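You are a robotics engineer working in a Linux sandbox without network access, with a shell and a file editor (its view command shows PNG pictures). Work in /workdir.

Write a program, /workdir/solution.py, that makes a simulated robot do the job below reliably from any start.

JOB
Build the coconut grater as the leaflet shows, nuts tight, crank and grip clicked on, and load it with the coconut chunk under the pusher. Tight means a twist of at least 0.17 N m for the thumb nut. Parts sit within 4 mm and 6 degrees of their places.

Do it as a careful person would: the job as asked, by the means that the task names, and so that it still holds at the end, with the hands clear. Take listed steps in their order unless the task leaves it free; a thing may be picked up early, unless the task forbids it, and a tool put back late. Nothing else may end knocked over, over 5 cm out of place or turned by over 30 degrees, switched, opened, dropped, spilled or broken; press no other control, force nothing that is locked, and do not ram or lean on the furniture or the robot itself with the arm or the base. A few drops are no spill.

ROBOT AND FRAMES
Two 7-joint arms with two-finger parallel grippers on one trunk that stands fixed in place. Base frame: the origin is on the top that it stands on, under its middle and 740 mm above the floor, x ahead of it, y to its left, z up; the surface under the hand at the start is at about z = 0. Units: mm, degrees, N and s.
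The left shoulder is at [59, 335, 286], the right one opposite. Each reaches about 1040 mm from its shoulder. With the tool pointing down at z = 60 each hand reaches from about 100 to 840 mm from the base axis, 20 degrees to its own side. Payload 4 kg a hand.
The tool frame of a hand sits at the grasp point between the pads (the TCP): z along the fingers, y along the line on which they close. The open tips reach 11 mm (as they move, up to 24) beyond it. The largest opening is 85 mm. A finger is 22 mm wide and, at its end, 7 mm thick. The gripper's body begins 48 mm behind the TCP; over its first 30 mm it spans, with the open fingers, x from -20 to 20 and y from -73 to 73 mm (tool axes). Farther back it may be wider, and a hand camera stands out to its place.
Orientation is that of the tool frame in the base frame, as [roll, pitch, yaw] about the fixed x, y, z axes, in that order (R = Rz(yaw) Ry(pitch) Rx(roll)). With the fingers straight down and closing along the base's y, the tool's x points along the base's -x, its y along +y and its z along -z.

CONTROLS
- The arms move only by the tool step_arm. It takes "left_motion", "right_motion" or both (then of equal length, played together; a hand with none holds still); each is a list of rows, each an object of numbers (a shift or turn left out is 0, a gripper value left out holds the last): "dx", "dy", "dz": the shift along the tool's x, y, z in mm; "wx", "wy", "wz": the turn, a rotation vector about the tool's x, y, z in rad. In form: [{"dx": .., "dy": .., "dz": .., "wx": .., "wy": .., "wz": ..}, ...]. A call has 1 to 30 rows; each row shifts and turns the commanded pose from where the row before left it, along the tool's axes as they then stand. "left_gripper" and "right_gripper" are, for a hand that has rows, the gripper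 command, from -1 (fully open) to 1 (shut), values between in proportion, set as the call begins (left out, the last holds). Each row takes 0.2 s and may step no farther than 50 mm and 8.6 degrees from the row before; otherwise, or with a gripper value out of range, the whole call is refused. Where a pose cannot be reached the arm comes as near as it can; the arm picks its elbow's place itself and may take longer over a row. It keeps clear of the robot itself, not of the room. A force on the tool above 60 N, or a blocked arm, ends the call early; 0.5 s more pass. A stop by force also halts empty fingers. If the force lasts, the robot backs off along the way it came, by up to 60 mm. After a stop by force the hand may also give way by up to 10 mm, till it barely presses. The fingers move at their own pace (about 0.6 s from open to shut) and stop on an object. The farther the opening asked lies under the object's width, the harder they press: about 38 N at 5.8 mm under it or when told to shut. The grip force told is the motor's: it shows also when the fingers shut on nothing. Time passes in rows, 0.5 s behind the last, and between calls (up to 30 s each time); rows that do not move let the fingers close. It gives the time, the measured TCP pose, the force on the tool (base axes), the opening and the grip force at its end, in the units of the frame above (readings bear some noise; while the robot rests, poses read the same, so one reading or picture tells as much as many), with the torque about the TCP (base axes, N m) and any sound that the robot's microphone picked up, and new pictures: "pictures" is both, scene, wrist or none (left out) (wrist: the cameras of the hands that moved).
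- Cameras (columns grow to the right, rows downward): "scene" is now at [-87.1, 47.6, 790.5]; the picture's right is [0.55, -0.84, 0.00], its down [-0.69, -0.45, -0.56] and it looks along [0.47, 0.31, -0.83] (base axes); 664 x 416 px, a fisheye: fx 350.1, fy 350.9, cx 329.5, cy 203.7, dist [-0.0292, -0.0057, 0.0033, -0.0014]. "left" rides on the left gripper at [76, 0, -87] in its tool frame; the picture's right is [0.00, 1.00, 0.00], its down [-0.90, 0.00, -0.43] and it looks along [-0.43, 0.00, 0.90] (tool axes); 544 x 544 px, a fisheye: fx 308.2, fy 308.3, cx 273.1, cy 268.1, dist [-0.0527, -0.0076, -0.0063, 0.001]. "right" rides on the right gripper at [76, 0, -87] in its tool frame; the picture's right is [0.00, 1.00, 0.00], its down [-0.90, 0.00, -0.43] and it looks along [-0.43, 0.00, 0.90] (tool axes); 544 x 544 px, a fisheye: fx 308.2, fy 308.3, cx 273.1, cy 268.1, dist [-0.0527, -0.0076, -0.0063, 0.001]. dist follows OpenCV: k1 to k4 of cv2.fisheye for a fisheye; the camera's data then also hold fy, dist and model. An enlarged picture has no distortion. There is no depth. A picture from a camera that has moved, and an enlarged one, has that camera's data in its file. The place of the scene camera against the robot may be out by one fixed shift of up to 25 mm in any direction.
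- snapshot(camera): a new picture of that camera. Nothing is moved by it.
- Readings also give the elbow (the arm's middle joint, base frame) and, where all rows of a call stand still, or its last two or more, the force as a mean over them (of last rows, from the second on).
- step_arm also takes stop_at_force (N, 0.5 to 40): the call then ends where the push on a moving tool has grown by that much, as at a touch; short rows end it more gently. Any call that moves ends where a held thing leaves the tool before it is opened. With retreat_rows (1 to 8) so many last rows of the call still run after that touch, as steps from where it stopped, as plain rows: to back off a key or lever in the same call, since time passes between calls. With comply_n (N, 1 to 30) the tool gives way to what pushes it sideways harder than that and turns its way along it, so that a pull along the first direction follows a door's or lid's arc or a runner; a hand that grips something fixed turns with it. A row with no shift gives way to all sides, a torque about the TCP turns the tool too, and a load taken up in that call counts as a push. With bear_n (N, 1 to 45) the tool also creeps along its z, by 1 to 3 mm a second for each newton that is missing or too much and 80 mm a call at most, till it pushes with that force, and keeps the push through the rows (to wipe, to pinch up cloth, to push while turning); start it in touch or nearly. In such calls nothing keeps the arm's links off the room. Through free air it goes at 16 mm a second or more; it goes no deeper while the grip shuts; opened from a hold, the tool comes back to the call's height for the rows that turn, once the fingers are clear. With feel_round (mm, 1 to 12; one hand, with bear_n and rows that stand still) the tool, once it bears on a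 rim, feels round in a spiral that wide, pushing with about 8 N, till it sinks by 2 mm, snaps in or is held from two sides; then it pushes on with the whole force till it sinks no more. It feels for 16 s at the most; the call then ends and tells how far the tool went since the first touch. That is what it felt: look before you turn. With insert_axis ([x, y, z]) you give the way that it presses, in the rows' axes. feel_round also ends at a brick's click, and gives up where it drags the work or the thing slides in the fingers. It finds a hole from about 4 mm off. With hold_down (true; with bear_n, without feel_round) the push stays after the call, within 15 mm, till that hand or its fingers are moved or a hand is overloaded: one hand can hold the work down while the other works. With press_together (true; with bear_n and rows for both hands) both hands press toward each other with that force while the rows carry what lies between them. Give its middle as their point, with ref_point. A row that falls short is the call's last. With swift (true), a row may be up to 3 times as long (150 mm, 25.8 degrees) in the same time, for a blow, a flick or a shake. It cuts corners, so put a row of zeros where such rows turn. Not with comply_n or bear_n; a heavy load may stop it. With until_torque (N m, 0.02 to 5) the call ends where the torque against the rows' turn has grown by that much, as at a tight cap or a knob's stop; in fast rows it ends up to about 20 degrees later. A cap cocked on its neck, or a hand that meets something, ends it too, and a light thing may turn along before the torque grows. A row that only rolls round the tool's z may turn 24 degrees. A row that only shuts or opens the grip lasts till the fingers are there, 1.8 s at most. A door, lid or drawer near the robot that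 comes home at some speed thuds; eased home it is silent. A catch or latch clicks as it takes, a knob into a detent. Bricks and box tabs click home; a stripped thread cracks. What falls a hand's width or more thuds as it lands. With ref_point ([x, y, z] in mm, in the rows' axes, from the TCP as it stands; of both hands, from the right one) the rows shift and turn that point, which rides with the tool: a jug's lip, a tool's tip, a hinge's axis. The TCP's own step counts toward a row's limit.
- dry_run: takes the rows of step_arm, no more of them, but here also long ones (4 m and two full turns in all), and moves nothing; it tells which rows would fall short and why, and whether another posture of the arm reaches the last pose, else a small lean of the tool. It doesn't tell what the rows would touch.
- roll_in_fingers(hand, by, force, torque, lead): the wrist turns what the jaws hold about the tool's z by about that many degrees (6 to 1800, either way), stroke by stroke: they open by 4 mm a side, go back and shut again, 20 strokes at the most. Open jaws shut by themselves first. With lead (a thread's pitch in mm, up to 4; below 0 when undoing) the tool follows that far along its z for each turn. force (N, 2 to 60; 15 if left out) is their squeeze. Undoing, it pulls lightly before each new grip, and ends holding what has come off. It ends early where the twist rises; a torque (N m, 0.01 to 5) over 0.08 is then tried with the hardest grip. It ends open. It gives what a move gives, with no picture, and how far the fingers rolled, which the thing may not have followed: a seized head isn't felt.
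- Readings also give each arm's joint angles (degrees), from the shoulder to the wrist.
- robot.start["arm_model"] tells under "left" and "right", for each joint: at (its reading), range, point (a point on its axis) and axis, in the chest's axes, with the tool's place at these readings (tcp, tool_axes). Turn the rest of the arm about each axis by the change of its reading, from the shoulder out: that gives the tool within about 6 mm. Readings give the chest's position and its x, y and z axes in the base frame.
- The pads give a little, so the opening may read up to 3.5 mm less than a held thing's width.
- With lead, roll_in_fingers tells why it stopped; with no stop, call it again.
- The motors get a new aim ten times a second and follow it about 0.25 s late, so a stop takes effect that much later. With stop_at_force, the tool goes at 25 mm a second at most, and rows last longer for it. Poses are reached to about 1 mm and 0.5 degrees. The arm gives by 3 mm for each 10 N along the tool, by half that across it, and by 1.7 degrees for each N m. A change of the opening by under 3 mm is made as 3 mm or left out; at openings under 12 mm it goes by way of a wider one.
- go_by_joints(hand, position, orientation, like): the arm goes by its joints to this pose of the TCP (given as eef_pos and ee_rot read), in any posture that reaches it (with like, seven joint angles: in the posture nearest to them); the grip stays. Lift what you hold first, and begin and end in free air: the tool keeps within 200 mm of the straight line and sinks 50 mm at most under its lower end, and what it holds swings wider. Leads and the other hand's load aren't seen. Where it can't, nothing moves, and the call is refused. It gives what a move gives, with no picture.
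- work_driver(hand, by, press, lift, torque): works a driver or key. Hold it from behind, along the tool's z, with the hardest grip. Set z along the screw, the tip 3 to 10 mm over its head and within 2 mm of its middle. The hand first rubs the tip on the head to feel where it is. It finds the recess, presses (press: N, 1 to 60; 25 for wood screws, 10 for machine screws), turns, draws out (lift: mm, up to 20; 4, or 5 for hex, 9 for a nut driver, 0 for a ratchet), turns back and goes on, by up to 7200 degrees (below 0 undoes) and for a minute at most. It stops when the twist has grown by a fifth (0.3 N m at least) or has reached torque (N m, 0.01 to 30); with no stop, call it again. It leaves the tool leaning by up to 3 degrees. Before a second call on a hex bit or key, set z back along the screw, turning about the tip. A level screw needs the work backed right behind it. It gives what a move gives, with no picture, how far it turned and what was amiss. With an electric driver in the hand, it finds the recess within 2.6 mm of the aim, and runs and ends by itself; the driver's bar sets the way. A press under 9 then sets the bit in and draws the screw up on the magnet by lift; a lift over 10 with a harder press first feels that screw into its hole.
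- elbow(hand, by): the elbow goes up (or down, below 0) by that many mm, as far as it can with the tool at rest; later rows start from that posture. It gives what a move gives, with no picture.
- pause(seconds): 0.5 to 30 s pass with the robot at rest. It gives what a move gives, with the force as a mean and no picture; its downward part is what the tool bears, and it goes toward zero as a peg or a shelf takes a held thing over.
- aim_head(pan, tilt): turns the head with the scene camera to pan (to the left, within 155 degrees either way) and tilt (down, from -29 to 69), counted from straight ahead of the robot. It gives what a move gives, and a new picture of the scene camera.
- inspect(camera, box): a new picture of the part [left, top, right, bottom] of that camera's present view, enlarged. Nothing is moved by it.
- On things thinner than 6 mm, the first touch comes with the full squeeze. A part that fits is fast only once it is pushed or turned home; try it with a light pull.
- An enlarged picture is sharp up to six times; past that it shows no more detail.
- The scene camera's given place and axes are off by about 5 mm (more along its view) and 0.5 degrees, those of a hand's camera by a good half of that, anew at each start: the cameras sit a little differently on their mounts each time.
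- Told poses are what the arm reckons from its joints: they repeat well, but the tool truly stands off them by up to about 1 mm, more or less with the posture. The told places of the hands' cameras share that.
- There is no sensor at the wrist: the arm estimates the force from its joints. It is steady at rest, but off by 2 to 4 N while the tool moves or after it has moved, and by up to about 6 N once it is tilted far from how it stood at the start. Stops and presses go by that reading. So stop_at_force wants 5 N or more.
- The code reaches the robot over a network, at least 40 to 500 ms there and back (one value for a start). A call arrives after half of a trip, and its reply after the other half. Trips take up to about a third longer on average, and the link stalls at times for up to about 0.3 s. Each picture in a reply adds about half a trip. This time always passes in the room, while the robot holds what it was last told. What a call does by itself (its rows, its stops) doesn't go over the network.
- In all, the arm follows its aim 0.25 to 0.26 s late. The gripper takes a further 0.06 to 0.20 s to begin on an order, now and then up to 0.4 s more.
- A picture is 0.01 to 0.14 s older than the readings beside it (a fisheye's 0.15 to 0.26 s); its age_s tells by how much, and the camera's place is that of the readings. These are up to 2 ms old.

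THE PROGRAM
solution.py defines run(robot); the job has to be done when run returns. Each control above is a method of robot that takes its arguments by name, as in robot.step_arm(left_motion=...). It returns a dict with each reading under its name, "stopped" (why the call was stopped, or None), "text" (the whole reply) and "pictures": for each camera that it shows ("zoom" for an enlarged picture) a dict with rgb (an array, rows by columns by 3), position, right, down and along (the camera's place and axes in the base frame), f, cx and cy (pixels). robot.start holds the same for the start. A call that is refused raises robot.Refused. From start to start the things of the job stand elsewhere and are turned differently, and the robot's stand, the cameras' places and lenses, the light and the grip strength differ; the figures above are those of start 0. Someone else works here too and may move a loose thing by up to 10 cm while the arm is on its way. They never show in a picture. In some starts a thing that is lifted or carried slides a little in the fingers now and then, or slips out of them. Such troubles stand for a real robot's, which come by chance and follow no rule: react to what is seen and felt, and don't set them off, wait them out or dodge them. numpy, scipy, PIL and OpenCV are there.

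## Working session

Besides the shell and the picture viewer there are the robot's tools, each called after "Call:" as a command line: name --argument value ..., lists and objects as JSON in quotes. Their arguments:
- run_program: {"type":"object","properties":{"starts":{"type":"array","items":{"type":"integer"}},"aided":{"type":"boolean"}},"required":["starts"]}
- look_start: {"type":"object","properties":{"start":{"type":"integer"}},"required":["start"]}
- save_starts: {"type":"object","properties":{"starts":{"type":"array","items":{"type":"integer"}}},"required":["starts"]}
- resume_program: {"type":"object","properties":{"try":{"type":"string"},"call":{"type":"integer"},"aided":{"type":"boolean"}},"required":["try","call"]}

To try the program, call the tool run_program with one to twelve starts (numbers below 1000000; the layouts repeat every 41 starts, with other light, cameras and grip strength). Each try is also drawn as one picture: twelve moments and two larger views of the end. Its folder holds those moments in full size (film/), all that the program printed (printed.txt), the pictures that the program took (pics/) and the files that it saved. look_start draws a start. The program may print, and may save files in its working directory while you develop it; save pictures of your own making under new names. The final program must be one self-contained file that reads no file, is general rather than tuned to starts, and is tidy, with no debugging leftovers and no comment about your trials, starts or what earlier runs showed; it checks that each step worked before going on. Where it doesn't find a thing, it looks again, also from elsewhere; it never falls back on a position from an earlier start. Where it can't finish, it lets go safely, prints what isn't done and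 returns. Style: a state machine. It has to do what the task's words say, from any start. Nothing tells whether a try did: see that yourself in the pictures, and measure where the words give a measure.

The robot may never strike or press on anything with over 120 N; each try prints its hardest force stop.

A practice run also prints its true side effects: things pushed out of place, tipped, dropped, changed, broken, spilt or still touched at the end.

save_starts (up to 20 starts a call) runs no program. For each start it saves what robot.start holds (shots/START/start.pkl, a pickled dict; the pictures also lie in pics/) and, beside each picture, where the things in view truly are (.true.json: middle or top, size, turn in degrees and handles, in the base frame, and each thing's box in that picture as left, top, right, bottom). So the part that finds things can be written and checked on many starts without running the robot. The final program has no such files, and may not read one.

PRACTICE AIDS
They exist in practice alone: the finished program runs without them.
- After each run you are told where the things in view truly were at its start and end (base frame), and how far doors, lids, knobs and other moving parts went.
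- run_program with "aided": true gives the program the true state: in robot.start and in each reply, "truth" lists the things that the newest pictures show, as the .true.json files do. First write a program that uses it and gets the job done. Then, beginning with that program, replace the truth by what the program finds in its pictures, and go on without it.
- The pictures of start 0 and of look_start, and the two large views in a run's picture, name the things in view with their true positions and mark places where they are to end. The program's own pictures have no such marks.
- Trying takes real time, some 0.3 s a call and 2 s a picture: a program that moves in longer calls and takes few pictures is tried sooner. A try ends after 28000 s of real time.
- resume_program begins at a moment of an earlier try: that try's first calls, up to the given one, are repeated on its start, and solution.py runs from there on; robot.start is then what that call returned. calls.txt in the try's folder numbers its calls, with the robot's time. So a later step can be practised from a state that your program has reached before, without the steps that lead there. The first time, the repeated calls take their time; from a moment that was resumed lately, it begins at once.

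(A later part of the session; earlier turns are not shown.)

```bash
cd /workdir; cat src/d_view.py src/e_room.py
```

```text
# ----------------------------------------------------------------------------
# Pictures, and the fitting of shapes to the edges in them.
# ----------------------------------------------------------------------------

class View:
    """A picture with its camera; mount is the correction of the camera's told pose."""

    def __init__(self, picture, mount=None):
        axes = np.column_stack([picture['right'], picture['down'], picture['along']])
        self.told = pose(picture['position'], Rotation.from_matrix(axes).as_matrix())
        self.pose = self.told if mount is None else self.told @ mount
        self.focal = np.array([picture['f'], picture.get('fy', picture['f'])], float)
        self.centre = np.array([picture['cx'], picture['cy']], float)
        self.dist = picture.get('dist') if picture.get('model') == 'fisheye' else None
        self.rgb = np.ascontiguousarray(picture['rgb'][..., :3])
        self.size = np.array(self.rgb.shape[1::-1])
        self.screens = np.zeros((0, 3, 3))
        self.cache = {}

    @property
    def eye(self):
        return self.pose[:3, 3]

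    def project(self, points):
        p = (np.asarray(points, float) - self.eye) @ self.pose[:3, :3]
        if self.dist is None:
            return p[..., :2] / np.maximum(p[..., 2:], 1e-3) * self.focal + self.centre
        r = np.maximum(np.linalg.norm(p[..., :2], axis=-1, keepdims=True), 1e-9)
        t = np.arctan2(r, p[..., 2:])
        bent = t * (1 + sum(k * t ** (2 * i + 2) for i, k in enumerate(self.dist)))
        return p[..., :2] / r * bent * self.focal + self.centre

    def on_plane(self, pixels, height):
        """Where pixels of an enlarged picture meet a level plane."""
        flat = (np.asarray(pixels, float) - self.centre) / self.focal
        rays = np.concatenate([flat, np.ones_like(flat[..., :1])], -1) @ self.pose[:3, :3].T
        return self.eye + rays * (height - self.eye[2]) / np.minimum(rays[..., 2:], -1e-3)

    def shows(self, pixels, margin=2):
        return ((pixels >= margin) & (pixels <= self.size - 1 - margin)).all(-1)

    def scale(self, point):
        """Pixels to the mm at that point."""
        return self.focal[0] / max((point - self.eye) @ self.pose[:3, 2], 20.0)

    def smooth(self, sigma):
        """The blurred picture, as brightness and two colour differences."""
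        if sigma not in self.cache:
            tone = np.log(cv2.GaussianBlur(self.rgb.astype(np.float32), (0, 0), sigma) + 25)
            mix = np.array([[0.3, 0.45, 0.25], [1.2, -1.2, 0], [0.4, 0.4, -0.8]], np.float32)
            self.cache[sigma] = tone @ (100 * mix.T)
        return self.cache[sigma]

    def sample(self, pixels, sigma):
        grid = pixels.reshape(len(pixels), -1, 2).astype(np.float32)
        values = cv2.remap(self.smooth(sigma), grid, None, cv2.INTER_LINEAR, borderMode=cv2.BORDER_REPLICATE)
        return values.reshape(*pixels.shape[:-1], 3)


@dataclass
class Match:
    """Edge points of a shape and the picture edges found beside them."""
    points: np.ndarray
    normals: np.ndarray
    targets: np.ndarray
    weights: np.ndarray
    silhouette: np.ndarray
    scale: float

    def errors(self, view, T):
        """Distances in mm from the projected points to their edges."""
        return ((view.project(apply(T, self.points)) - self.targets) * self.normals).sum(1) / self.scale


def match_edges(view, shape, T, reach, count=420):
    """Looks for picture edges within reach (mm) of the shape's edges at pose T."""
    points, directions, silhouette = shape.outline(apply(inverse(T), view.eye), count)
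    world = apply(T, points)
    pixels = view.project(world)
    tangents = view.project(apply(T, points + 0.5 * directions)) - pixels
    scale = view.scale(apply(T, shape.middle))
    keep = view.shows(pixels, 4) & (np.linalg.norm(tangents, axis=1) > 0.1 * scale)
    keep[keep] = unhidden(world[keep], view.eye, view.screens)
    points, pixels, tangents, silhouette = points[keep], pixels[keep], unit(tangents[keep]), silhouette[keep]
    normals = tangents[:, ::-1] * (1, -1)
    if not len(points):
        return Match(points, normals, pixels, np.zeros(0), silhouette, scale)
    span = max(reach * scale, 2.0)
    stride = 0.5 if span < 8 else 1.0
    sigma = 0.9 if span < 12 else 1.6
    offsets = np.arange(-math.ceil(span / stride) - 2, math.ceil(span / stride) + 3) * stride
    grid = (pixels[:, None, None] + offsets[:, None, None] * normals[:, None, None]
            + np.array([-2.0, 0.0, 2.0])[:, None] * sigma * tangents[:, None, None])
    profile = view.sample(grid, sigma).mean(2)
    slope = np.linalg.norm(profile[:, 2:] - profile[:, :-2], axis=2) * sigma / stride
    before, here, after = slope[:, :-2], slope[:, 1:-1], slope[:, 2:]
    offsets = offsets[2:-2]
    contrast = np.clip((here - 1.5) / 4.0, 0, 1) * (here >= before) * (here > after)
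    merit = contrast * here ** 0.3 * np.exp(-1.5 * (offsets / span) ** 2)
    rows, best = np.arange(len(points)), merit.argmax(1)
    a, b, c = before[rows, best], here[rows, best], after[rows, best]
    found = offsets[best] + stride * np.clip(0.5 * (a - c) / np.minimum(a - 2 * b + c, -1e-6), -0.5, 0.5)
    return Match(points, normals, pixels + found[:, None] * normals, contrast[rows, best], silhouette, scale)


def edge_maps(view, blur):
    """For each of eight directions, how near each pixel is to an edge that faces that way."""
    if ('maps', blur) not in view.cache:
        tone = view.smooth(0.9 if blur < 2.5 else 1.3)
        gx, gy = (cv2.Sobel(tone, cv2.CV_32F, *order, scale=0.25) for order in ((1, 0), (0, 1)))
        xx, yy, xy = (gx * gx).sum(2), (gy * gy).sum(2), (gx * gy).sum(2)
        facing = 0.5 * np.arctan2(2 * xy, xx - yy)
        slope = np.sqrt(xx + yy) * (0.9 if blur < 2.5 else 1.3)
        u, v = np.meshgrid(*(np.arange(n, dtype=np.float32) for n in view.size))
        ridge = np.ones(slope.shape, bool)
        for s in (1, -1):
            ridge &= slope >= cv2.remap(slope, u + s * np.cos(facing), v + s * np.sin(facing), cv2.INTER_LINEAR)
        strength = np.clip((slope - 2.0) / 5.0, 0, 1) * ridge
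        maps = []
        for k in range(8):
            wide = cv2.dilate(strength * np.clip((np.cos(2 * (facing - k * np.pi / 8)) - 0.5) / 0.35, 0, 1).astype(np.float32),
                              cv2.getStructuringElement(cv2.MORPH_ELLIPSE, (2 * round(blur) + 1,) * 2))
            maps.append(cv2.GaussianBlur(wide, (0, 0), 0.6 * blur))
        view.cache['maps', blur] = np.array(maps)
    return view.cache['maps', blur]


def scan(view, shape, poses, tolerance, count=160):
    """Scores poses of a shape that lie close together by the picture edges under its edges."""
    middle = poses[len(poses) // 2]
    points, directions, _ = shape.outline(apply(inverse(middle), view.eye), count)
    world = apply(middle, points)
    keep = view.shows(view.project(world)) & unhidden(world, view.eye, view.screens)
    if keep.sum() < 12:
        return np.zeros(len(poses))
    maps = edge_maps(view, max(1, round(tolerance * view.scale(apply(middle, shape.middle)))))
    rotations, origins = poses[:, :3, :3].transpose(0, 2, 1), poses[:, None, :3, 3]
    pixels = view.project(points[keep] @ rotations + origins)
    tangents = view.project((points + directions)[keep] @ rotations + origins) - pixels
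    bins = np.round(np.arctan2(tangents[..., 0], -tangents[..., 1]) * 8 / np.pi).astype(int) % 8
    u, v = np.clip(np.round(pixels), 0, view.size - 1).astype(int).transpose(2, 0, 1)
    return maps[bins, v, u].mean(1)


def fit(sights, spread, reaches, start=None):
    """Finds the values that lay shapes on their edges, and the share of edge points that agree.

    A sight is (view, shape, place); place(values) gives the shape's pose. The values are
    expected within spread of zero.
    """
    spread = np.asarray(spread, float)
    values = np.zeros(len(spread)) if start is None else np.array(start, float)
    free = np.flatnonzero(spread)
    prior = 1 / spread[free] ** 2

    def errors(at):
        return np.concatenate([m.errors(view, place(at)) for m, (view, _, place) in zip(matches, sights)])

    for reach in reaches:
        matches = [match_edges(view, shape, place(values), reach) for view, shape, place in sights]
        trust = np.concatenate([m.weights * np.where(m.silhouette, 1.0, 0.6) for m in matches])
        if len(trust) < 12:
            return values, 0.0
        blur = np.concatenate([np.full(len(m.weights), max(0.35 * reach, 0.6 / m.scale)) for m in matches])
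        miss = errors(values)
        nudges = 0.01 * spread[free, None] * np.eye(len(spread))[free]
        slopes = np.stack([(errors(values + d) - miss) / d.sum() for d in nudges], 1)
        for _ in range(3):
            weights = 0.15 * trust / (blur * (1 + (miss / blur) ** 2)) ** 2
            change = -np.linalg.solve(slopes.T @ (slopes * weights[:, None]) + np.diag(prior),
                                      slopes.T @ (weights * miss) + prior * values[free])
            values[free] += change
            miss = miss + slopes @ change
    near = np.concatenate([np.full(len(m.weights), max(0.5, 1.0 / m.scale)) for m in matches])
    return values, float(np.mean(np.concatenate([m.weights for m in matches]) * (np.abs(miss) < near)))


def locate(views, shape, guess, spread, frame=None, seeds=3):
    """Refines a pose; spread is how far it may be off along and about the axes of frame (mm, degrees)."""
    frame = shift(*apply(guess, shape.middle)) if frame is None else frame
    spread = np.concatenate([spread[:3], np.radians(spread[3:])])
    local = inverse(frame) @ guess

    def place(values):
        return frame @ from_twist(values) @ local

    lever = np.linalg.norm(apply(local, shape.corners), axis=1).max()
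    extents = 2 * spread * (1, 1, 1, lever, lever, lever)
    pitch = 0.9
    while np.prod(2 * (extents // pitch) + 1) > 4000:
        pitch *= 1.15
    axes = [np.arange(-(e // pitch), e // pitch + 1) * pitch for e in extents]
    grid = np.stack(np.meshgrid(*axes, indexing='ij'), -1).reshape(-1, 6)
    twists = grid / (1, 1, 1, lever, lever, lever)
    moves = np.tile(np.eye(4), (len(grid), 1, 1))
    moves[:, :3, 3], moves[:, :3, :3] = twists[:, :3], Rotation.from_rotvec(twists[:, 3:]).as_matrix()
    merit = sum(scan(view, shape, frame @ moves @ local, 0.6 * pitch) for view in views) / len(views)
    merit -= 0.01 * ((twists / np.maximum(spread, 1e-9)) ** 2).sum(1)
    results = []
    for _ in range(seeds):
        k = merit.argmax()
        if results and merit[k] < 0.75 * top:
            break
        top = merit[k] if not results else top
        reaches = [r for r in (3.0, 2.0) if r < 1.5 * pitch] + [1.4, 1.0, 0.7]
        values, score = fit([(view, shape, place) for view in views], spread, reaches, twists[k])
        results.append((score - 0.005 * ((values / np.maximum(spread, 1e-9)) ** 2).sum(), score, place(values)))
        merit[np.linalg.norm(grid - grid[k], axis=1) < 2.1 * pitch] = -1
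    _, score, found = max(results, key=lambda r: r[0])
    return found, score


# ----------------------------------------------------------------------------
# The arms' kinematics, and the room that they must keep clear of.
# ----------------------------------------------------------------------------

class Chain:
    """One arm's joints. Angles are in radians here; everything works on whole batches."""

    SWIVELS = np.radians([0, 20, -20, 45, -45, 75, -75, 110, -110])
    LINKS = [(1, 3, t, 58) for t in (0.45, 0.7)] + [(1, 3, 1.0, 66)] + \
            [(3, 5, t, 57) for t in (0.25, 0.5, 0.75)] + [(3, 5, 1.0, 62)] + [(5, 6, t, 52) for t in (0.35, 0.7)]

    def __init__(self, start, side):
        model, chest = start['arm_model'][side], np.array(start['chest position'])
        self.limits = np.radians(model['range'])
        self.points, self.axes = np.array(model['point']) + chest, unit(model['axis'])
        self.tool = pose(np.array(model['tcp']) + chest, Rotation.from_matrix(np.array(model['tool_axes']).T).as_matrix())
        tools, points, axes = self.forward(-np.radians([model['at']]))
        self.tool, self.points, self.axes = tools[0], points[0], axes[0]
        self.signs = np.sign(self.axes[np.arange(7), [2, 1, 2, 1, 2, 1, 2]])
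        self.radii = np.array([link[3] for link in self.LINKS], float)

    def forward(self, joints):
        """Tool poses, and a point and the direction of each joint's axis."""
        count = len(joints)
        rotation, offset = np.tile(np.eye(3), (count, 1, 1)), np.zeros((count, 3))
        points, axes = np.zeros((count, 7, 3)), np.zeros((count, 7, 3))
        for k in range(7):
            points[:, k], axes[:, k] = rotation @ self.points[k] + offset, rotation @ self.axes[k]
            cross = np.cross(np.eye(3), self.axes[k])
            angle = joints[:, k, None, None]
            rotation = rotation @ (np.eye(3) + np.sin(angle) * cross + (1 - np.cos(angle)) * (cross @ cross))
            offset = points[:, k] - rotation @ self.points[k]
        tools = np.tile(np.eye(4), (count, 1, 1))
        tools[:, :3, :3], tools[:, :3, 3] = rotation @ self.tool[:3, :3], rotation @ self.tool[:3, 3] + offset
        return tools, points, axes

    def seeds(self, targets):
        """Rough postures for each target: every swivel of the elbow, with the wrist bent either way."""
        heights = self.points[:, 2]
        upper, fore, hand = heights[3] - heights[1], heights[5] - heights[3], self.tool[2, 3] - heights[5]
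        index, swivel = (a.ravel() for a in np.meshgrid(np.arange(len(targets)), self.SWIVELS))
        wrist = targets[index, :3, 3] - hand * targets[index, :3, 2] - self.points[1]
        bend = np.arccos(np.clip(((wrist ** 2).sum(1) - upper ** 2 - fore ** 2) / (2 * upper * fore), -1, 1))
        vx, vy, vz = fore * np.sin(bend) * np.cos(swivel), fore * np.sin(bend) * np.sin(swivel), upper + fore * np.cos(bend)
        lean = np.arccos(np.clip(wrist[:, 2] / np.hypot(vx, vz), -1, 1)) - np.arctan2(vx, vz)
        pan = np.arctan2(wrist[:, 1], wrist[:, 0]) - np.arctan2(vy, vx * np.cos(lean) + vz * np.sin(lean))
        forearm = (Rotation.from_euler('ZYZ', np.stack([pan, lean, swivel], 1))
                   * Rotation.from_rotvec(bend[:, None] * Y)).as_matrix()
        rest = forearm.transpose(0, 2, 1) @ targets[index, :3, :3] @ self.tool[:3, :3].T
        a, b, c = np.arctan2(rest[:, 1, 2], rest[:, 0, 2]), np.arccos(np.clip(rest[:, 2, 2], -1, 1)), np.arctan2(rest[:, 2, 1], -rest[:, 2, 0])
        joints = np.concatenate([np.stack([pan, lean, swivel, bend, a, b, c], 1),
                                 np.stack([pan, lean, swivel, bend, a + np.pi, -b, c + np.pi], 1)])
        joints = (joints * self.signs + np.pi) % (2 * np.pi) - np.pi
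        usable = self.margin(joints) > 0
        return np.tile(index, 2)[usable], joints[usable]

    def track(self, joints, targets, rounds=4):
        """Moves postures to their targets with the least joint motion; tells which arrive."""
        for _ in range(rounds + 1):
            tools, points, axes = self.forward(joints)
            twist = Rotation.from_matrix(targets[:, :3, :3] @ tools[:, :3, :3].transpose(0, 2, 1)).as_rotvec()
            miss = np.concatenate([(targets[:, :3, 3] - tools[:, :3, 3]) / 300, twist], 1)
            if np.abs(miss).max() < 0.002:
                break
            columns = np.concatenate([np.cross(axes, tools[:, None, :3, 3] - points) / 300, axes], 2)
            step = columns @ np.linalg.solve(columns.transpose(0, 2, 1) @ columns + 2e-3 * np.eye(6), miss[..., None])
            joints = joints + np.clip(step[..., 0], -0.4, 0.4)
        return joints, np.abs(miss).max(1) < 0.01, self.link_spheres(points)

    def link_spheres(self, points):
        return np.stack([points[:, a] + t * (points[:, b] - points[:, a]) for a, b, t, _ in self.LINKS], 1)

    def margin(self, joints):
        """Degrees left before the nearest joint limit."""
        return np.degrees(np.minimum(joints - self.limits[:, 0], self.limits[:, 1] - joints).min(-1))

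    def strain(self, joints):
        """A price for postures near limits or with the wrist straight, and for a swivelled arm."""
        room = np.degrees(np.minimum(joints - self.limits[:, 0], self.limits[:, 1] - joints))
        angles = np.degrees(np.abs(joints))
        return ((np.maximum((30, 20, 30, 15, 30, 18, 30) - room, 0) / 8) ** 2).sum(-1) \
            + (np.maximum(25 - angles[..., 5], 0) / 10) ** 2 \
            + (np.maximum(-np.degrees(joints[..., 1]) * self.signs[1] - 20, 0) / 8) ** 2 \
            + (angles[..., 2] / 70) ** 2 + (angles[..., 4] / 100) ** 2 + (angles[..., 0] / 120) ** 2


class Solids:
    """Boxes, rods and balls, for the distance of spheres from them."""

    def __init__(self, entries=(), balls=()):
        self.entries, self.balls = list(entries), list(balls)

    def add(self, T, solids):
        self.entries += [(T @ shift(*middle), half, radius) for middle, half, radius in solids]
        return self

    def __add__(self, other):
        return Solids(self.entries + other.entries, self.balls + other.balls)

    def clearance(self, centres, radii, far=60.0):
        """For each batch of spheres (batches, spheres, 3), the least distance to any solid."""
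        least = np.full(len(centres), float(far))
        if not len(centres):
            return least
        centres = centres.astype(np.float32)
        low, high = centres.min(1) - radii.max() - far, centres.max(1) + radii.max() + far
        for T, half, radius in self.entries:
            extent = np.abs(T[:3, :3]) @ half
            near = np.flatnonzero(((high > T[:3, 3] - extent) & (low < T[:3, 3] + extent)).all(1))
            if not len(near):
                continue
            local = np.abs((centres[near] - T[:3, 3].astype(np.float32)) @ T[:3, :3].astype(np.float32))
            if radius:
                across = np.hypot(local[..., 0], local[..., 1]) - radius
            else:
                a, b = local[..., 0] - half[0], local[..., 1] - half[1]
                across = np.hypot(np.maximum(a, 0), np.maximum(b, 0)) + np.minimum(np.maximum(a, b), 0)
            along = local[..., 2] - half[2]
            distance = np.hypot(np.maximum(across, 0), np.maximum(along, 0)) + np.minimum(np.maximum(across, along), 0)
            least[near] = np.minimum(least[near], (distance - radii).min(1))
        for ball in self.balls:
            near = np.flatnonzero(((high > ball[:3] - ball[3]) & (low < ball[:3] + ball[3])).all(1))
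            distance = np.linalg.norm(centres[near] - ball[:3].astype(np.float32), axis=2) - ball[3]
            least[near] = np.minimum(least[near], (distance - radii).min(1))
        return least


def cover(solids, T):
    """Spheres that roughly cover a part's solids, in the frame in which the part has pose T."""
    balls = []
    for middle, half, _ in solids:
        radius = max(half.min(), 6.0)
        spans = [np.linspace(-r, r, math.ceil(r / radius) + 1) if r > 0.5 else [0] for r in half - radius]
        points = np.stack(np.meshgrid(*spans), -1).reshape(-1, 3) + middle
        balls += [(*p, 1.15 * radius) for p in apply(T, points)]
    return np.array(balls)


def crowding(clearance, wanted):
    """A price that rises as the clearance falls short of the one wanted, without bound at a touch."""
    return np.where(clearance > 0, 3 * np.maximum(1 - clearance / wanted, 0) ** 2, np.inf)
```

```bash
cd /workdir; cat src/f_arm.py src/g_plan.py src/h_scene.py
```

```text
# ----------------------------------------------------------------------------
# Moving an arm and looking through its camera.
# ----------------------------------------------------------------------------

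class Link:
    """The robot and its latest readings."""

    def __init__(self, robot):
        self.robot, self.readings = robot, dict(robot.start)

    def call(self, control, **arguments):
        reply = getattr(self.robot, control)(**arguments)
        self.readings.update(reply)
        return reply


def between(A, B, shares):
    """Poses on the straight way from A to B."""
    twist = to_twist(inverse(A) @ B)
    return [A @ from_twist(share * twist) for share in shares]


def eased(A, B, stride):
    """Rows of at most stride mm and a few degrees from A to B, starting and ending gently."""
    distance, angle = gap(A, B)
    count = math.ceil(max(distance / stride, angle / 4.5, 1e-3))
    weights = np.array([0.5] + [1.0] * (count - 1) + [0.35, 0.15])
    return between(A, B, np.cumsum(weights) / weights.sum())


def paced(A, B, stride):
    count = math.ceil(max(gap(A, B)[0] / stride, gap(A, B)[1] / 3, 1e-3))
    return between(A, B, np.arange(1, count + 1) / count)


class Arm:
    def __init__(self, link, side):
        self.link, self.side = link, side
        self.chain = Chain(link.readings, side)
        self.aim = self.tool
        self.lens = View(link.readings['pictures'][side])
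        self.camera = inverse(self.tool) @ self.lens.told
        self.mount = np.eye(4)
        self.load = np.zeros((0, 4))
        self.rest = np.radians([0, -15, 0, 68, 0, 92, 0]) * self.chain.signs

    def reading(self, name):
        return np.array(self.link.readings[f'{self.side}_{name}'], float)

    @property
    def tool(self):
        return pose(self.reading('eef_pos'), Rotation.from_euler('xyz', self.reading('ee_rot'), degrees=True).as_matrix())

    @property
    def joints(self):
        return np.radians(self.reading('joint angles'))

    @property
    def width(self):
        return float(np.clip(self.reading('grip_width'), 0, OPEN))

    @property
    def force(self):
        return self.reading('wrist_force')

    @property
    def resting(self):
        return bool(np.abs(self.joints - self.rest).max() < 0.2)

    def spheres(self):
        return np.concatenate([hand_spheres(self.width), self.load])

    def follow(self, poses, width=None, **options):
        """Goes through the poses, one a row. Tells why the arm was stopped, if it was."""
        if width is not None:
            options[f'{self.side}_gripper'] = float(np.clip(1 - 2 * width / OPEN, -1, 1))
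        for first in range(0, len(poses), 30):
            rows = []
            for T in poses[first:first + 30]:
                twist = to_twist(inverse(self.aim) @ T).round(7)
                rows.append(dict(zip(('dx', 'dy', 'dz', 'wx', 'wy', 'wz'), twist.tolist())))
                self.aim = T
            stopped = self.link.call('step_arm', **{f'{self.side}_motion': rows}, **options)['stopped']
            if stopped:
                self.aim = self.tool
                return stopped
        return None

    def glide(self, *targets, stride=28.0, width=None):
        """Goes through free air, straight from target to target."""
        poses = [T for A, B in zip((self.aim, *targets), targets) for T in eased(A, B, stride)]
        stopped = self.follow(poses + poses[-1:], width)
        if stopped or gap(self.tool, targets[-1])[0] > 4:
            self.aim = self.tool
            raise Mishap(f'the {self.side} arm did not get through')

    def feel(self, target, force, stride=5.0):
        """Goes slowly toward the target; tells whether something stopped it."""
        return bool(self.follow(paced(self.aim, target, stride), stop_at_force=force))

    def set_jaws(self, width):
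        self.follow([self.aim] * 3, width)

    def go(self, goal):
        """Goes straight to a posture by the joints, in legs so short that the robot keeps to that way."""
        start = self.joints
        count = math.ceil((np.abs(goal - start) / np.radians((40, 40, 40, 40, 40, 40, 80))).max())
        for joints in np.linspace(start, goal, count + 1)[1:]:
            T = self.chain.forward(joints[None])[0][0]
            angles = Rotation.from_matrix(T[:3, :3]).as_euler('xyz', degrees=True)
            try:
                stopped = self.link.call('go_by_joints', hand=self.side, position=T[:3, 3].tolist(),
                                         orientation=angles.tolist(), like=np.degrees(joints).tolist())['stopped']
            except self.link.robot.Refused:
                return False
            self.aim = self.tool
            if stopped:
                raise Mishap(f'the {self.side} arm was stopped on its way')
            if np.abs(self.joints - joints).max() > 0.2:
                return False
        return True

    def look(self, points):
        """An enlarged picture that holds these points."""
        self.lens.pose = self.tool @ self.camera @ self.mount
        pixels = np.clip(self.lens.project(points), 0, self.lens.size - 1)
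        side = int(np.clip(np.ptp(pixels, axis=0).max() + 24, 110, self.lens.size.min()))
        corner = np.clip((pixels.min(0) + pixels.max(0) - side) // 2, 0, self.lens.size - side).astype(int)
        reply = self.link.call('inspect', camera=self.side, box=[*corner.tolist(), *(corner + side).tolist()])
        view = View(reply['pictures']['zoom'], self.mount)
        view.screens = apply(self.tool, np.concatenate([linkage(self.width), Shape(pads(self.width)).triangles]))
        return view

    def calibrate(self):
        """Finds how the camera sits on the hand from where it sees the open pads."""
        shape = Shape(pads(float(self.reading('grip_width'))))
        self.mount = np.eye(4)
        view = self.look(apply(self.tool, shape.corners))
        view.screens = apply(self.tool, linkage(self.width))
        seen, score = locate([view], shape, self.tool, (2.5, 2.5, 2.5, 0.25, 0.25, 0.25), view.told)
        if score > 0.6:
            self.mount = inverse(view.told) @ self.tool @ inverse(seen) @ view.told
        return score > 0.6


class Mishap(Exception):
    """Something did not go as planned."""


# ----------------------------------------------------------------------------
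# Planning: which hand takes a part how, and the way from posture to posture.
# ----------------------------------------------------------------------------

@dataclass
class Postures:
    """Postures from which an arm can follow paths: which path, the joints at its ends, the price."""
    path: np.ndarray
    first: np.ndarray
    last: np.ndarray
    price: np.ndarray


def sweep(paths, stride=14.0):
    """Paths (count, keys, 4, 4) with poses added between their keys, which differ little in turn."""
    legs = []
    for k in range(paths.shape[1] - 1):
        A, B = paths[:, k, None], paths[:, k + 1, None]
        count = math.ceil(np.linalg.norm((B - A)[..., :3, 3], axis=-1).max() / stride) + 1
        legs.append(A + np.linspace(0, 1, count)[:, None, None] * (B - A))
    return np.concatenate(legs, 1)


def placed(spheres, tools):
    return spheres[:, :3] @ np.swapaxes(tools[..., :3, :3], -1, -2) + tools[..., None, :3, 3]


def room_for(paths, spheres, solids):
    """The least clearance of spheres that ride along each path."""
    centres = placed(spheres, sweep(paths))
    return solids.clearance(centres.reshape(-1, len(spheres), 3), spheres[:, 3], 25).reshape(len(paths), -1).min(1)


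def above_table(paths, spheres):
    return (placed(spheres, paths)[..., 2] - spheres[:, 3]).min((1, 2))


def arm_clearance(chain, tools, links, solids):
    """How far the links are from the room and the table, and the hand from the upper arm."""
    hand = placed(np.array([(0, 0, -20, 0), (0, 0, -120, 0), (70, 0, -130, 0)]), tools)
    own = np.linalg.norm(hand[:, :, None] - links[:, None, :3], axis=3).min((1, 2)) - 125
    return np.minimum.reduce([solids.clearance(links, chain.radii), (links[..., 2] - chain.radii).min(1), own])


def postures(arm, paths, prices, solids, most=120):
    """Finds and prices the postures for the cheapest paths."""
    chain = arm.chain
    chosen = np.argsort(prices)[:most]
    chosen = chosen[np.isfinite(prices[chosen])]
    if not len(chosen):
        return Postures(chosen, np.zeros((0, 7)), np.zeros((0, 7)), np.zeros(0))
    index, joints = chain.seeds(paths[chosen, 0])
    path, first, price = chosen[index], None, np.zeros(len(index))
    for k in range(paths.shape[1] if len(path) else 0):
        joints, arrived, links = chain.track(joints, paths[path, k])
        here = chain.strain(joints) + crowding(arm_clearance(chain, paths[path, k], links, solids) - 8, 45)
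        price = np.maximum(price, np.where(arrived & (chain.margin(joints) > 6), here, np.inf))
        first = joints if first is None else first
    good = np.isfinite(price)
    return Postures(path[good], (joints if first is None else first)[good], joints[good], price[good] + prices[path[good]])


def effort(a, b):
    """A price for the joint travel from each of the postures a to each of b."""
    return (np.abs(a[:, None] - b) * (1.0, 1.0, 0.8, 0.8, 0.4, 0.5, 0.25)).sum(2) * 0.3


def leg_prices(arm, starts, ends, solids):
    """Prices moves of the joints from starts to ends; one that the robot would not make directly is barred."""
    chain, spheres = arm.chain, arm.spheres()
    count = int(np.clip(np.abs(ends - starts).max() * 10, 8, 30))
    shares = np.linspace(0, 1, count)[:, None]
    joints = starts[:, None] + shares * (ends - starts)[:, None]
    tools, points, _ = chain.forward(joints.reshape(-1, 7))
    centres = placed(spheres, tools)
    clearance = np.minimum.reduce([solids.clearance(centres, spheres[:, 3]), (centres[..., 2] - spheres[:, 3]).min(1),
                                   arm_clearance(chain, tools, chain.link_spheres(points), solids)])
    clearance = clearance.reshape(len(starts), count)
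    at_ends = clearance[:, :1] + shares.T * (clearance[:, -1:] - clearance[:, :1])
    needed = np.minimum(at_ends - 5, 20)
    way = tools[:, :3, 3].reshape(len(starts), count, 3)
    stray = np.linalg.norm(way - (way[:, :1] + shares * (way[:, -1:] - way[:, :1])), axis=2).max(1)
    sink = np.minimum(way[:, 0, 2], way[:, -1, 2]) - way[..., 2].min(1)
    price = 1 + 0.3 * np.abs(ends - starts).max(1) + 6 * (np.maximum(1 - clearance / 50, 0) ** 2).mean(1)
    return np.where((clearance > needed).all(1) & (stray < 170) & (sink < 35), price, np.inf)


def waypoints(arm, start, goal):
    """Postures between two others, with the hand raised or drawn toward the free middle of the room."""
    chain = arm.chain
    shares = np.linspace(0, 1, 5)[:, None]
    joints = start + shares * (goal - start)
    tools = chain.forward(joints)[0]
    line = tools[0, :3, 3] + shares * (tools[-1, :3, 3] - tools[0, :3, 3])
    middle = np.array([360, 0.45 * chain.points[0, 1], 430])
    raised = np.column_stack([line[:, :2], np.maximum(line[:, 2] + 90, 350)])
    targets = np.tile(tools, (3, 1, 1))
    targets[:, :3, 3] = np.concatenate([raised, (raised + middle) / 2, np.tile(middle, (5, 1))])
    found, arrived, _ = chain.track(np.tile(joints, (3, 1)), targets, 8)
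    found = np.concatenate([joints[1:-1], found[arrived]])
    return found[chain.margin(found) > 8]


def route(arm, start, goal, solids):
    """The postures by which the arm gets from start to goal, or None."""
    if leg_prices(arm, start[None], goal[None], solids)[0] < 3.2:
        return [goal]
    nodes = np.concatenate([start[None], waypoints(arm, start, goal), goal[None]])
    prices = np.full((len(nodes),) * 2, np.inf)
    prices[0, 1:] = leg_prices(arm, np.tile(start, (len(nodes) - 1, 1)), nodes[1:], solids)
    prices[1:-1, -1] = leg_prices(arm, nodes[1:-1], np.tile(goal, (len(nodes) - 2, 1)), solids)
    if min(prices[0, -1], (prices[0] + prices[:, -1]).min()) > 6:
        for k in range(1, len(nodes) - 1):
            prices[k, 1:-1] = leg_prices(arm, np.tile(nodes[k], (len(nodes) - 2, 1)), nodes[1:-1], solids)
    totals, before = dijkstra(np.where(np.isfinite(prices), prices, 0), indices=0, return_predecessors=True)
    if not np.isfinite(totals[-1]):
        return None
    way = [len(nodes) - 1]
    while before[way[0]] > 0:
        way.insert(0, before[way[0]])
    return list(nodes[way])


# ----------------------------------------------------------------------------
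# What is known about the table: the furniture, the parts and their places.
# ----------------------------------------------------------------------------

@dataclass(eq=False)
class Part:
    """A part, with its seat on its host and the way (in the host's frame) and length of its travel there."""
    kind: Kind
    host: 'Part' = None
    seat: np.ndarray = None
    travel: float = 0.0
    way: np.ndarray = field(default_factory=lambda: -Z)
    fastening: str = 'rests'
    turns: list = None
    pose: np.ndarray = None
    fitted: bool = False

    @property
    def target(self):
        return self.host.pose @ self.seat

    @property
    def inward(self):
        return self.host.pose[:3, :3] @ self.way


def leaflet():
    """The parts in the order of the leaflet's steps."""
    kinds = make_kinds()
    base = Part(kinds['base'], fitted=True)
    bowl = Part(kinds['bowl'], base, shift(-33, 0, 16), 5)
    post = Part(kinds['post'], base, shift(40, 0, 16), 30)
    pin = Part(kinds['pin'], base, shift(40, -21.5, 31.5) @ turn(X, 90), 51, Y)
    cradle = Part(kinds['cradle'], post, shift(0, 0, 85), 16)
    drum = Part(kinds['drum'], cradle, shift(-34, 0, 48.8) @ turn(Y, 90), 25)
    hood = Part(kinds['hood'], cradle, shift(0, 0, 49.5), 25)
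    nuts = [Part(kinds['nut'], cradle, shift(0, y, 57.5), 12.5, fastening='screws', turns=about_z(2)) for y in (-56, 56)]
    crank = Part(kinds['crank'], drum, shift(0, 0, 78.5), 14, fastening='clicks', turns=about_z(12))
    grip = Part(kinds['grip'], crank, shift(70, 0, 8.5), 23, fastening='clicks')
    chunk = Part(kinds['chunk'], hood, shift(0, 0, 24.5), 54, fastening='drops')
    pusher = Part(kinds['pusher'], hood, shift(0, 0, 48.2), 30)
    return [base, bowl, post, pin, cradle, drum, hood, *nuts, crank, grip, chunk, pusher]


class Scene:
    def __init__(self):
        self.parts = leaflet()
        self.furniture = Solids()
        self.clutter = Solids()

    def furnish(self, left, right, front):
        """Sets up the walls beside the table's edges, the leaflets and the robot's own stand."""
        self.furniture = Solids().add(np.eye(4), [
            box((-900, left, -100), (1100, left + 200, 1600)), box((-900, right - 200, -100), (1100, right, 1600)),
            box((front + 190, -900, -100), (1200, 900, 1600)),
            rod(52, 0, 25), rod(30, 0, 800), box((-20, -30, 0), (70, 30, 110)),
            *(rod(r, bottom, top, 60, y) for y in (330, -330) for r, bottom, top in ((48, 0, 230), (56, 230, 340)))])
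        self.furniture.add(shift(front) @ turn(Y, 26.6), [box((0, -900, -20), (120, 900, 300))])

    def solids(self, chosen):
        solids = Solids()
        for part in self.parts:
            if part.pose is not None and chosen(part):
                solids.add(part.pose, part.kind.solids)
        return solids

    def around(self, but=None):
        """All that stands round the grater."""
        return self.furniture + self.clutter + self.solids(lambda p: not p.fitted and p is not but)

    def built(self, but=None):
        return self.solids(lambda p: p.fitted and p is not but)

    def screened(self, view, *shown):
        """The view, knowing that parts near the ones shown may hide them."""
        middle = apply(shown[0].pose, shown[0].kind.shape.middle)
        near = [p for p in self.parts if p.pose is not None and p not in shown
                and np.linalg.norm(p.pose[:3, 3] - middle) < 260]
        twin = copy.copy(view)
        twin.screens = np.concatenate([view.screens] + [apply(p.pose, p.kind.shape.triangles) for p in near])
        return twin


def arm_solids(arm, *all_joints):
    """The room that an arm takes up in these postures."""
    chain = arm.chain
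    hand = np.array([(0, 0, -5, 36), (0, 34, -62, 40), (0, -34, -62, 40), (0, 0, -115, 52), (0, 0, -160, 52),
                     (85, 0, -104, 32), (64, 0, -158, 52)], float)
    tools, points, _ = chain.forward(np.array(all_joints))
    centres = np.concatenate([chain.link_spheres(points), placed(hand, tools)], 1)
    radii = np.concatenate([chain.radii, hand[:, 3]])
    return Solids(balls=[np.append(centre, radius) for posture in centres for centre, radius in zip(posture, radii)])
```

```bash
cd /workdir; cat src/h2_survey.py src/i_choice.py
```

```text
# ----------------------------------------------------------------------------
# Reading the table from wide pictures: its edges, and what stands on it.
# ----------------------------------------------------------------------------

CELL = 3.0
GRID = np.stack(np.meshgrid(np.arange(-45, 780, CELL), np.arange(-720, 780, CELL), [0.0], indexing='ij'), -1)[:, :, 0]


def disc(radius):
    return cv2.getStructuringElement(cv2.MORPH_ELLIPSE, (2 * round(radius) + 1,) * 2)


def shadow(view, bodies):
    """The pixels that convex bodies, each given by its corners, cover."""
    mask = np.zeros(view.rgb.shape[:2], np.uint8)
    for corners in bodies:
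        cv2.fillConvexPoly(mask, cv2.convexHull(np.clip(view.project(corners), -2000, 2000).round().astype(np.int32)), 1)
    return mask


class Overview:
    """A wide picture, sorted into wood, sharp edges, other colours, and what cannot be seen."""

    def __init__(self, view, stand):
        self.view = view
        blind = cv2.dilate(shadow(view, view.screens), disc(9)) | cv2.dilate(shadow(view, stand), disc(3))
        columns, rows = np.meshgrid(*(np.arange(n) for n in view.size))
        self.seen = (blind == 0) & (np.hypot(columns - view.centre[0], rows - view.centre[1]) < 0.85 * view.focal[0])
        tone = view.smooth(0.9)
        light, red, yellow = tone.transpose(2, 0, 1)
        brownish = self.seen & (red > 12) & (yellow > 22)
        wood = np.median(tone[brownish if brownish.any() else self.seen], 0)
        self.wooden = self.seen & (yellow > 0.68 * wood[2]) & (np.abs(red - wood[1]) < 25) & (light > wood[0] - 75)
        self.foreign = self.seen & ((yellow < 0.32 * wood[2]) | (red < wood[1] - 35))
        gx, gy = (cv2.Sobel(tone, cv2.CV_32F, *order, scale=0.25) for order in ((1, 0), (0, 1)))
        slope = np.sqrt((gx ** 2 + gy ** 2).sum(2)) * self.seen
        self.edginess = slope / max(np.median(slope[self.wooden]), 2.2)

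    def at(self, image, points):
        """The image's values where these points appear, and zero beyond its border."""
        pixels = self.view.project(points).round().astype(int)
        u, v = np.moveaxis(np.clip(pixels, 0, self.view.size - 1), -1, 0)
        return image[v, u] * self.view.shows(pixels)

    def things(self, area, known=()):
        """Numbers the patches of the grid at which the picture shows something other than the known bodies."""
        unknown = cv2.dilate(shadow(self.view, known), disc(4)) == 0
        edginess = self.at(self.edginess * unknown, GRID) * area
        mask = (edginess > 2.9) | (self.at(self.foreign & unknown, GRID) & area)
        mask = binary_fill_holes(cv2.morphologyEx(mask.astype(np.uint8), cv2.MORPH_CLOSE, disc(2)))
        count, labels = cv2.connectedComponents(cv2.morphologyEx(mask.astype(np.uint8), cv2.MORPH_OPEN, disc(1)))
        return labels * (np.bincount(labels[edginess > 4], minlength=count) >= 7)[labels]

    def blobs(self, area, known):
        """The table points of each unknown thing, the largest first."""
        labels = self.things(area, known)
        return sorted((GRID[labels == k] for k in np.unique(labels) if k), key=len, reverse=True)


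def table_edges(overviews):
    """The ys from the table's right edge to its left, and for each the x at which the leaflets stand."""
    xs, ys = GRID[:, 0, 0], GRID[0, :, 1]
    seen, wooden = (np.array([o.at(getattr(o, layer), GRID) for o in overviews]) for layer in ('seen', 'wooden'))
    top = cv2.morphologyEx(wooden.any(0).astype(np.uint8), cv2.MORPH_OPEN, disc(2))
    _, labels, stats, _ = cv2.connectedComponentsWithStats(top)
    top = labels == 1 + stats[1:, cv2.CC_STAT_AREA].argmax()
    agreed = top & (wooden == seen).all(0)
    columns = np.flatnonzero(agreed[xs < 540].sum(0) > 20)
    columns = np.arange(columns[0], columns[-1] + 1)
    fronts = median_filter((top * xs[:, None]).max(0)[columns], 71, mode='reflect')
    return ys[columns], np.minimum(fronts, np.median(fronts) + 30)


def heights(overviews, area):
    """For every third grid point, how high something may stand there and yet hide no bare wood in any picture."""
    levels = np.arange(4, 200, 12)
    points = GRID[::3, ::3, None] + levels[:, None] * Z
    bare, covered = np.zeros((2, *points.shape[:3]), int)
    for overview in overviews:
        eye = overview.view.eye
        things = cv2.dilate((overview.things(area) > 0).astype(np.uint8), disc(1)) > 0
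        beyond = eye + (points - eye) * eye[2] / (eye[2] - points[..., 2:])
        i, j = np.moveaxis(np.clip(np.round((beyond - GRID[0, 0])[..., :2] / CELL), 0, np.subtract(area.shape, 1)), -1, 0).astype(int)
        bare += (overview.at(overview.wooden, GRID) & ~things)[i, j]
        covered += things[i, j]
    solid = 4 * bare <= covered
    return np.cumprod(solid, 2).sum(2) * 12.0 * (covered[..., 0] >= 2)


def boxes_round(height):
    """A few boxes that hold all that a map of heights shows."""
    cells = GRID[::3, ::3]
    found = []
    for floor, ceiling in ((0, 40), (40, 90), (90, np.inf)):
        mask = cv2.morphologyEx((height > floor).astype(np.uint8), cv2.MORPH_OPEN, np.ones((2, 2), np.uint8))
        count, labels = cv2.connectedComponents(mask, connectivity=4)
        for k in range(1, count):
            points = cells[labels == k]
            top = min(np.percentile(height[labels == k], 90) + 4, ceiling)
            found.append(box(points.min(0) + (-8, -8, floor), points.max(0) + (8, 8, top)))
    return found


# ----------------------------------------------------------------------------
# Telling which part an enlarged picture shows, and how it lies.
# ----------------------------------------------------------------------------

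@dataclass(eq=False)
class Sighting:
    """A part as seen; a merit of one is as good a match as can be expected."""
    kind: Kind
    pose: np.ndarray
    merit: float

    @property
    def middle(self):
        return apply(self.pose, self.kind.shape.middle)

    def clashes(self, other):
        """Tells whether the two would stand in one another."""
        balls = cover(self.kind.solids, self.pose)
        return Solids().add(other.pose, other.kind.solids).clearance(balls[None, :, :3], 0.4 * balls[:, 3])[0] < 0


def looks(view, colour, points):
    """Tells which of the points may have that colour."""
    light, red, yellow = view.sample(view.project(points), 0.9).T
    light = light - np.median(view.smooth(0.9)[::8, ::8, 0])
    pale = (red > -8) & (red < 24) & (yellow < 28) & (light > -45)
    return {'green': red < -8, 'white': pale, 'steel': pale,
            'brass': ((yellow > 45) & (light > -70)) | (pale & (light > 25)),
            'wood': (red > 12) & (red < 48) & (yellow > 26) & (yellow < 60) & (light > -60),
            'brown': (red > 25) & (yellow < 50)}[colour]


def merit_of(view, kind, T, score):
    """Joins the match of a part's edges with that of its colours."""
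    points = kind.shape.skin(apply(inverse(T), view.eye))
    points = points[view.shows(view.project(apply(T, points))) & unhidden(apply(T, points), view.eye, view.screens)]
    if len(points) < 40:
        return 0.0
    right = np.zeros(len(points), bool)
    for colour, start in kind.paints:
        right = np.where(points[:, 2] >= start, looks(view, colour, apply(T, points)), right)
    return score / kind.par * min(right.mean() / (0.25 if colour == 'steel' else 0.45), 1)


def on_table(kind, T, slack, turn_slack):
    """The spread for locate of a part that lies on the table."""
    return slack, slack, 0.5, 0, 0, 0 if kind.turned and abs(T[2, 2]) > 0.99 else turn_slack


def placements(view, kind, rest, blob):
    """The best few poses of a kind of part, resting that way, to account for a blob."""
    shape = kind.shape
    pitch = 2 * CELL if shape.radius > 60 else CELL
    around = np.concatenate([blob, *(blob + 9 * level(a) for a in range(0, 360, 60))])
    cells = np.unique(np.round(around / pitch), axis=0) * pitch
    spots = (view.eye + (cells - view.eye) * (1 - apply(rest, shape.middle)[2] / view.eye[2])) * (1, 1, 0)
    spots = np.roll(spots[np.linalg.norm(spots - spots.mean(0), axis=1).argsort()], len(spots) // 2, 0)
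    lever = np.linalg.norm(apply(rest, shape.corners)[:, :2], axis=1).max()
    period = 360 / len(kind.symmetries) if abs(rest[2, 2]) > 0.99 else 360
    count = 1 if kind.turned and period < 360 else math.ceil(math.radians(period) * lever / (1.3 * pitch))
    best, chosen = [], []
    for yaw in np.arange(count) * period / count:
        poses = np.tile(turn(Z, yaw) @ rest, (len(spots), 1, 1))
        poses[:, :3, 3] += spots
        merit = scan(view, shape, poses, 0.6 * pitch, 110)
        best.append((merit.max(), poses[merit.argmax()]))
    best.sort(key=lambda entry: -entry[0])
    for merit, T in best:
        if len(chosen) < 3 and merit > 0.85 * best[0][0] and all(gap(T, other)[1] > 25 for other in chosen):
            chosen.append(T)
    return chosen, 0.7 * pitch, math.degrees(0.7 * pitch / lever)


def recognise(view, blob, wanted):
    """The sighting that best accounts for a blob, from pairs of a kind and a way to rest."""
    blob = blob[view.shows(view.project(blob))]
    sightings = []
    for kind, rest in wanted if len(blob) else ():
        corners = apply(rest, kind.shape.corners)[:, :2]
        coloured = sum(looks(view, colour, blob).sum() for colour, _ in kind.paints) * CELL ** 2
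        if coloured < 0.1 * ConvexHull(corners).volume or np.ptp(blob, axis=0).max() < 0.4 * np.ptp(corners, axis=0).max():
            continue
        poses, slack, turn_slack = placements(view, kind, rest, blob)
        for T in poses:
            T, score = locate([view], kind.shape, T, on_table(kind, T, slack, turn_slack), seeds=2)
            sightings.append(Sighting(kind, T, merit_of(view, kind, T, score)))
    return max(sightings, key=lambda s: s.merit + 0.001 * s.kind.shape.radius, default=None)


def preference(view, shape, A, B):
    """By how many mm of edge the picture speaks for pose A and against pose B."""
    matches = [match_edges(view, shape, T, 0.8, 900) for T in (A, B)]
    pixels = [view.project(apply(T, m.points)) for T, m in zip((A, B), matches)]
    apart = np.linalg.norm(pixels[0][:, None] - pixels[1], axis=2) / matches[0].scale
    votes = [((m.weights - 0.45) * (apart.min(1 - k) > 1.6)).sum() for k, m in enumerate(matches)]
    return votes[0] - votes[1]
# ----------------------------------------------------------------------------
# Choosing a grasp that suits both the fetching of a part and its fitting.
# ----------------------------------------------------------------------------

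LOOK = shift(0, 0, -105)
HOVER = shift(-20, 0, -65)
LEAD_IN = 9.0
DROP = 39.5


@dataclass
class Plan:
    """A hand, its grasp, which of the part's like sides it is used on, and the posture to begin from."""
    arm: Arm
    grasp: Grasp
    turned: np.ndarray
    joints: np.ndarray
    price: float


def lifted(tool):
    return moved(tool, max(70, 210 - tool[2, 3]) * Z)


def fetch_path(tool):
    return np.array([tool @ LOOK, tool, lifted(tool)])


def fit_path(part, tool):
    """The tool's poses for the fitting: hovering, about to enter, letting go, drawn back."""
    home = part.target @ tool
    before = moved(home, -part.inward * (part.travel + LEAD_IN))
    if part.fastening == 'drops':
        home = moved(home, -part.inward * DROP)
    return np.array([before @ HOVER, before, home, home @ LOOK])


def path_prices(paths, grasp, load, carrying, around, built):
    """Prices paths by the room that they leave the hand, and its load between the keys carrying."""
    hand = hand_spheres(grasp.opening)
    prices = np.where(np.minimum(above_table(paths, hand), above_table(paths, hand_spheres(grasp.width))) > 0.3, 0.0, np.inf)
    for spheres, keys, solids, wanted in ((hand, slice(None), around, 20), (hand, slice(None), built, 5),
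                                          (load, carrying, around, 10)):
        live = np.flatnonzero(np.isfinite(prices))
        if len(live):
            prices[live] += 2 * crowding(room_for(paths[live, keys], spheres, solids), wanted)
    return prices


def fetch_choices(scene, part, grasp):
    turns = np.array(part.kind.symmetries)
    paths = np.array([fetch_path(part.pose @ turned @ grasp.tool) for turned in turns])
    load = cover(part.kind.solids, inverse(grasp.tool))
    return turns, paths, path_prices(paths, grasp, load, slice(1, 3), scene.around(part), scene.built())


def fit_choices(scene, part, grasp, held):
    turns = np.array(part.turns or part.kind.symmetries)
    paths = np.array([fit_path(part, turned @ inverse(held)) for turned in turns])
    load = cover(part.kind.solids, held)
    return turns, paths, path_prices(paths, grasp, load, slice(0, 3), scene.around(part), scene.built())


def gathered(choices, grasps):
    """The choices for several grasps as one: turns, paths, prices, and the grasp of each."""
    turns, paths, prices = (np.concatenate(column) for column in zip(*choices))
    which = np.repeat(np.arange(len(choices)), [len(choice[0]) for choice in choices])
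    return turns, paths, prices + np.array([grasp.cost / 2 for grasp in grasps])[which], which


def fetch_plans(scene, part, arms):
    """Ways to fetch a part from which it can also be fitted, the best first."""
    grasps = part.kind.grasps
    turns, paths, prices, which = gathered([fetch_choices(scene, part, g) for g in grasps], grasps)
    _, fit_paths, fit_prices, fit_which = gathered([fit_choices(scene, part, g, inverse(g.tool)) for g in grasps], grasps)
    prices[~np.isin(which, fit_which[np.isfinite(fit_prices)])] = np.inf
    fit_prices[~np.isin(fit_which, which[np.isfinite(prices)])] = np.inf
    plans = []
    for arm, other in (arms, arms[::-1]):
        solids = scene.around(part) + scene.built() + arm_solids(other, other.rest)
        fetch, fitting = postures(arm, paths, prices, solids), postures(arm, fit_paths, fit_prices, solids)
        if not len(fetch.path) or not len(fitting.path):
            continue
        onward = np.where(which[fetch.path, None] == fit_which[fitting.path], effort(fetch.last, fitting.first) + fitting.price, np.inf)
        totals = fetch.price + onward.min(1) + effort(arm.joints[None], fetch.first)[0] + (0.0 if other.resting else 0.7)
        plans += [Plan(arm, grasps[which[fetch.path[k]]], turns[fetch.path[k]], fetch.first[k], totals[k])
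                  for k in np.argsort(totals)[:6] if np.isfinite(totals[k])]
    return sorted(plans, key=lambda plan: plan.price)


def fit_plans(scene, part, arm, grasp, held, solids):
    """Ways to fit the part that the arm holds, the best first."""
    turns, paths, prices = fit_choices(scene, part, grasp, held)
    fitting = postures(arm, paths, prices, solids)
    totals = fitting.price + effort(arm.joints[None], fitting.first)[0]
    return [Plan(arm, grasp, turns[fitting.path[k]], fitting.first[k], totals[k]) for k in np.argsort(totals)[:8]]
```

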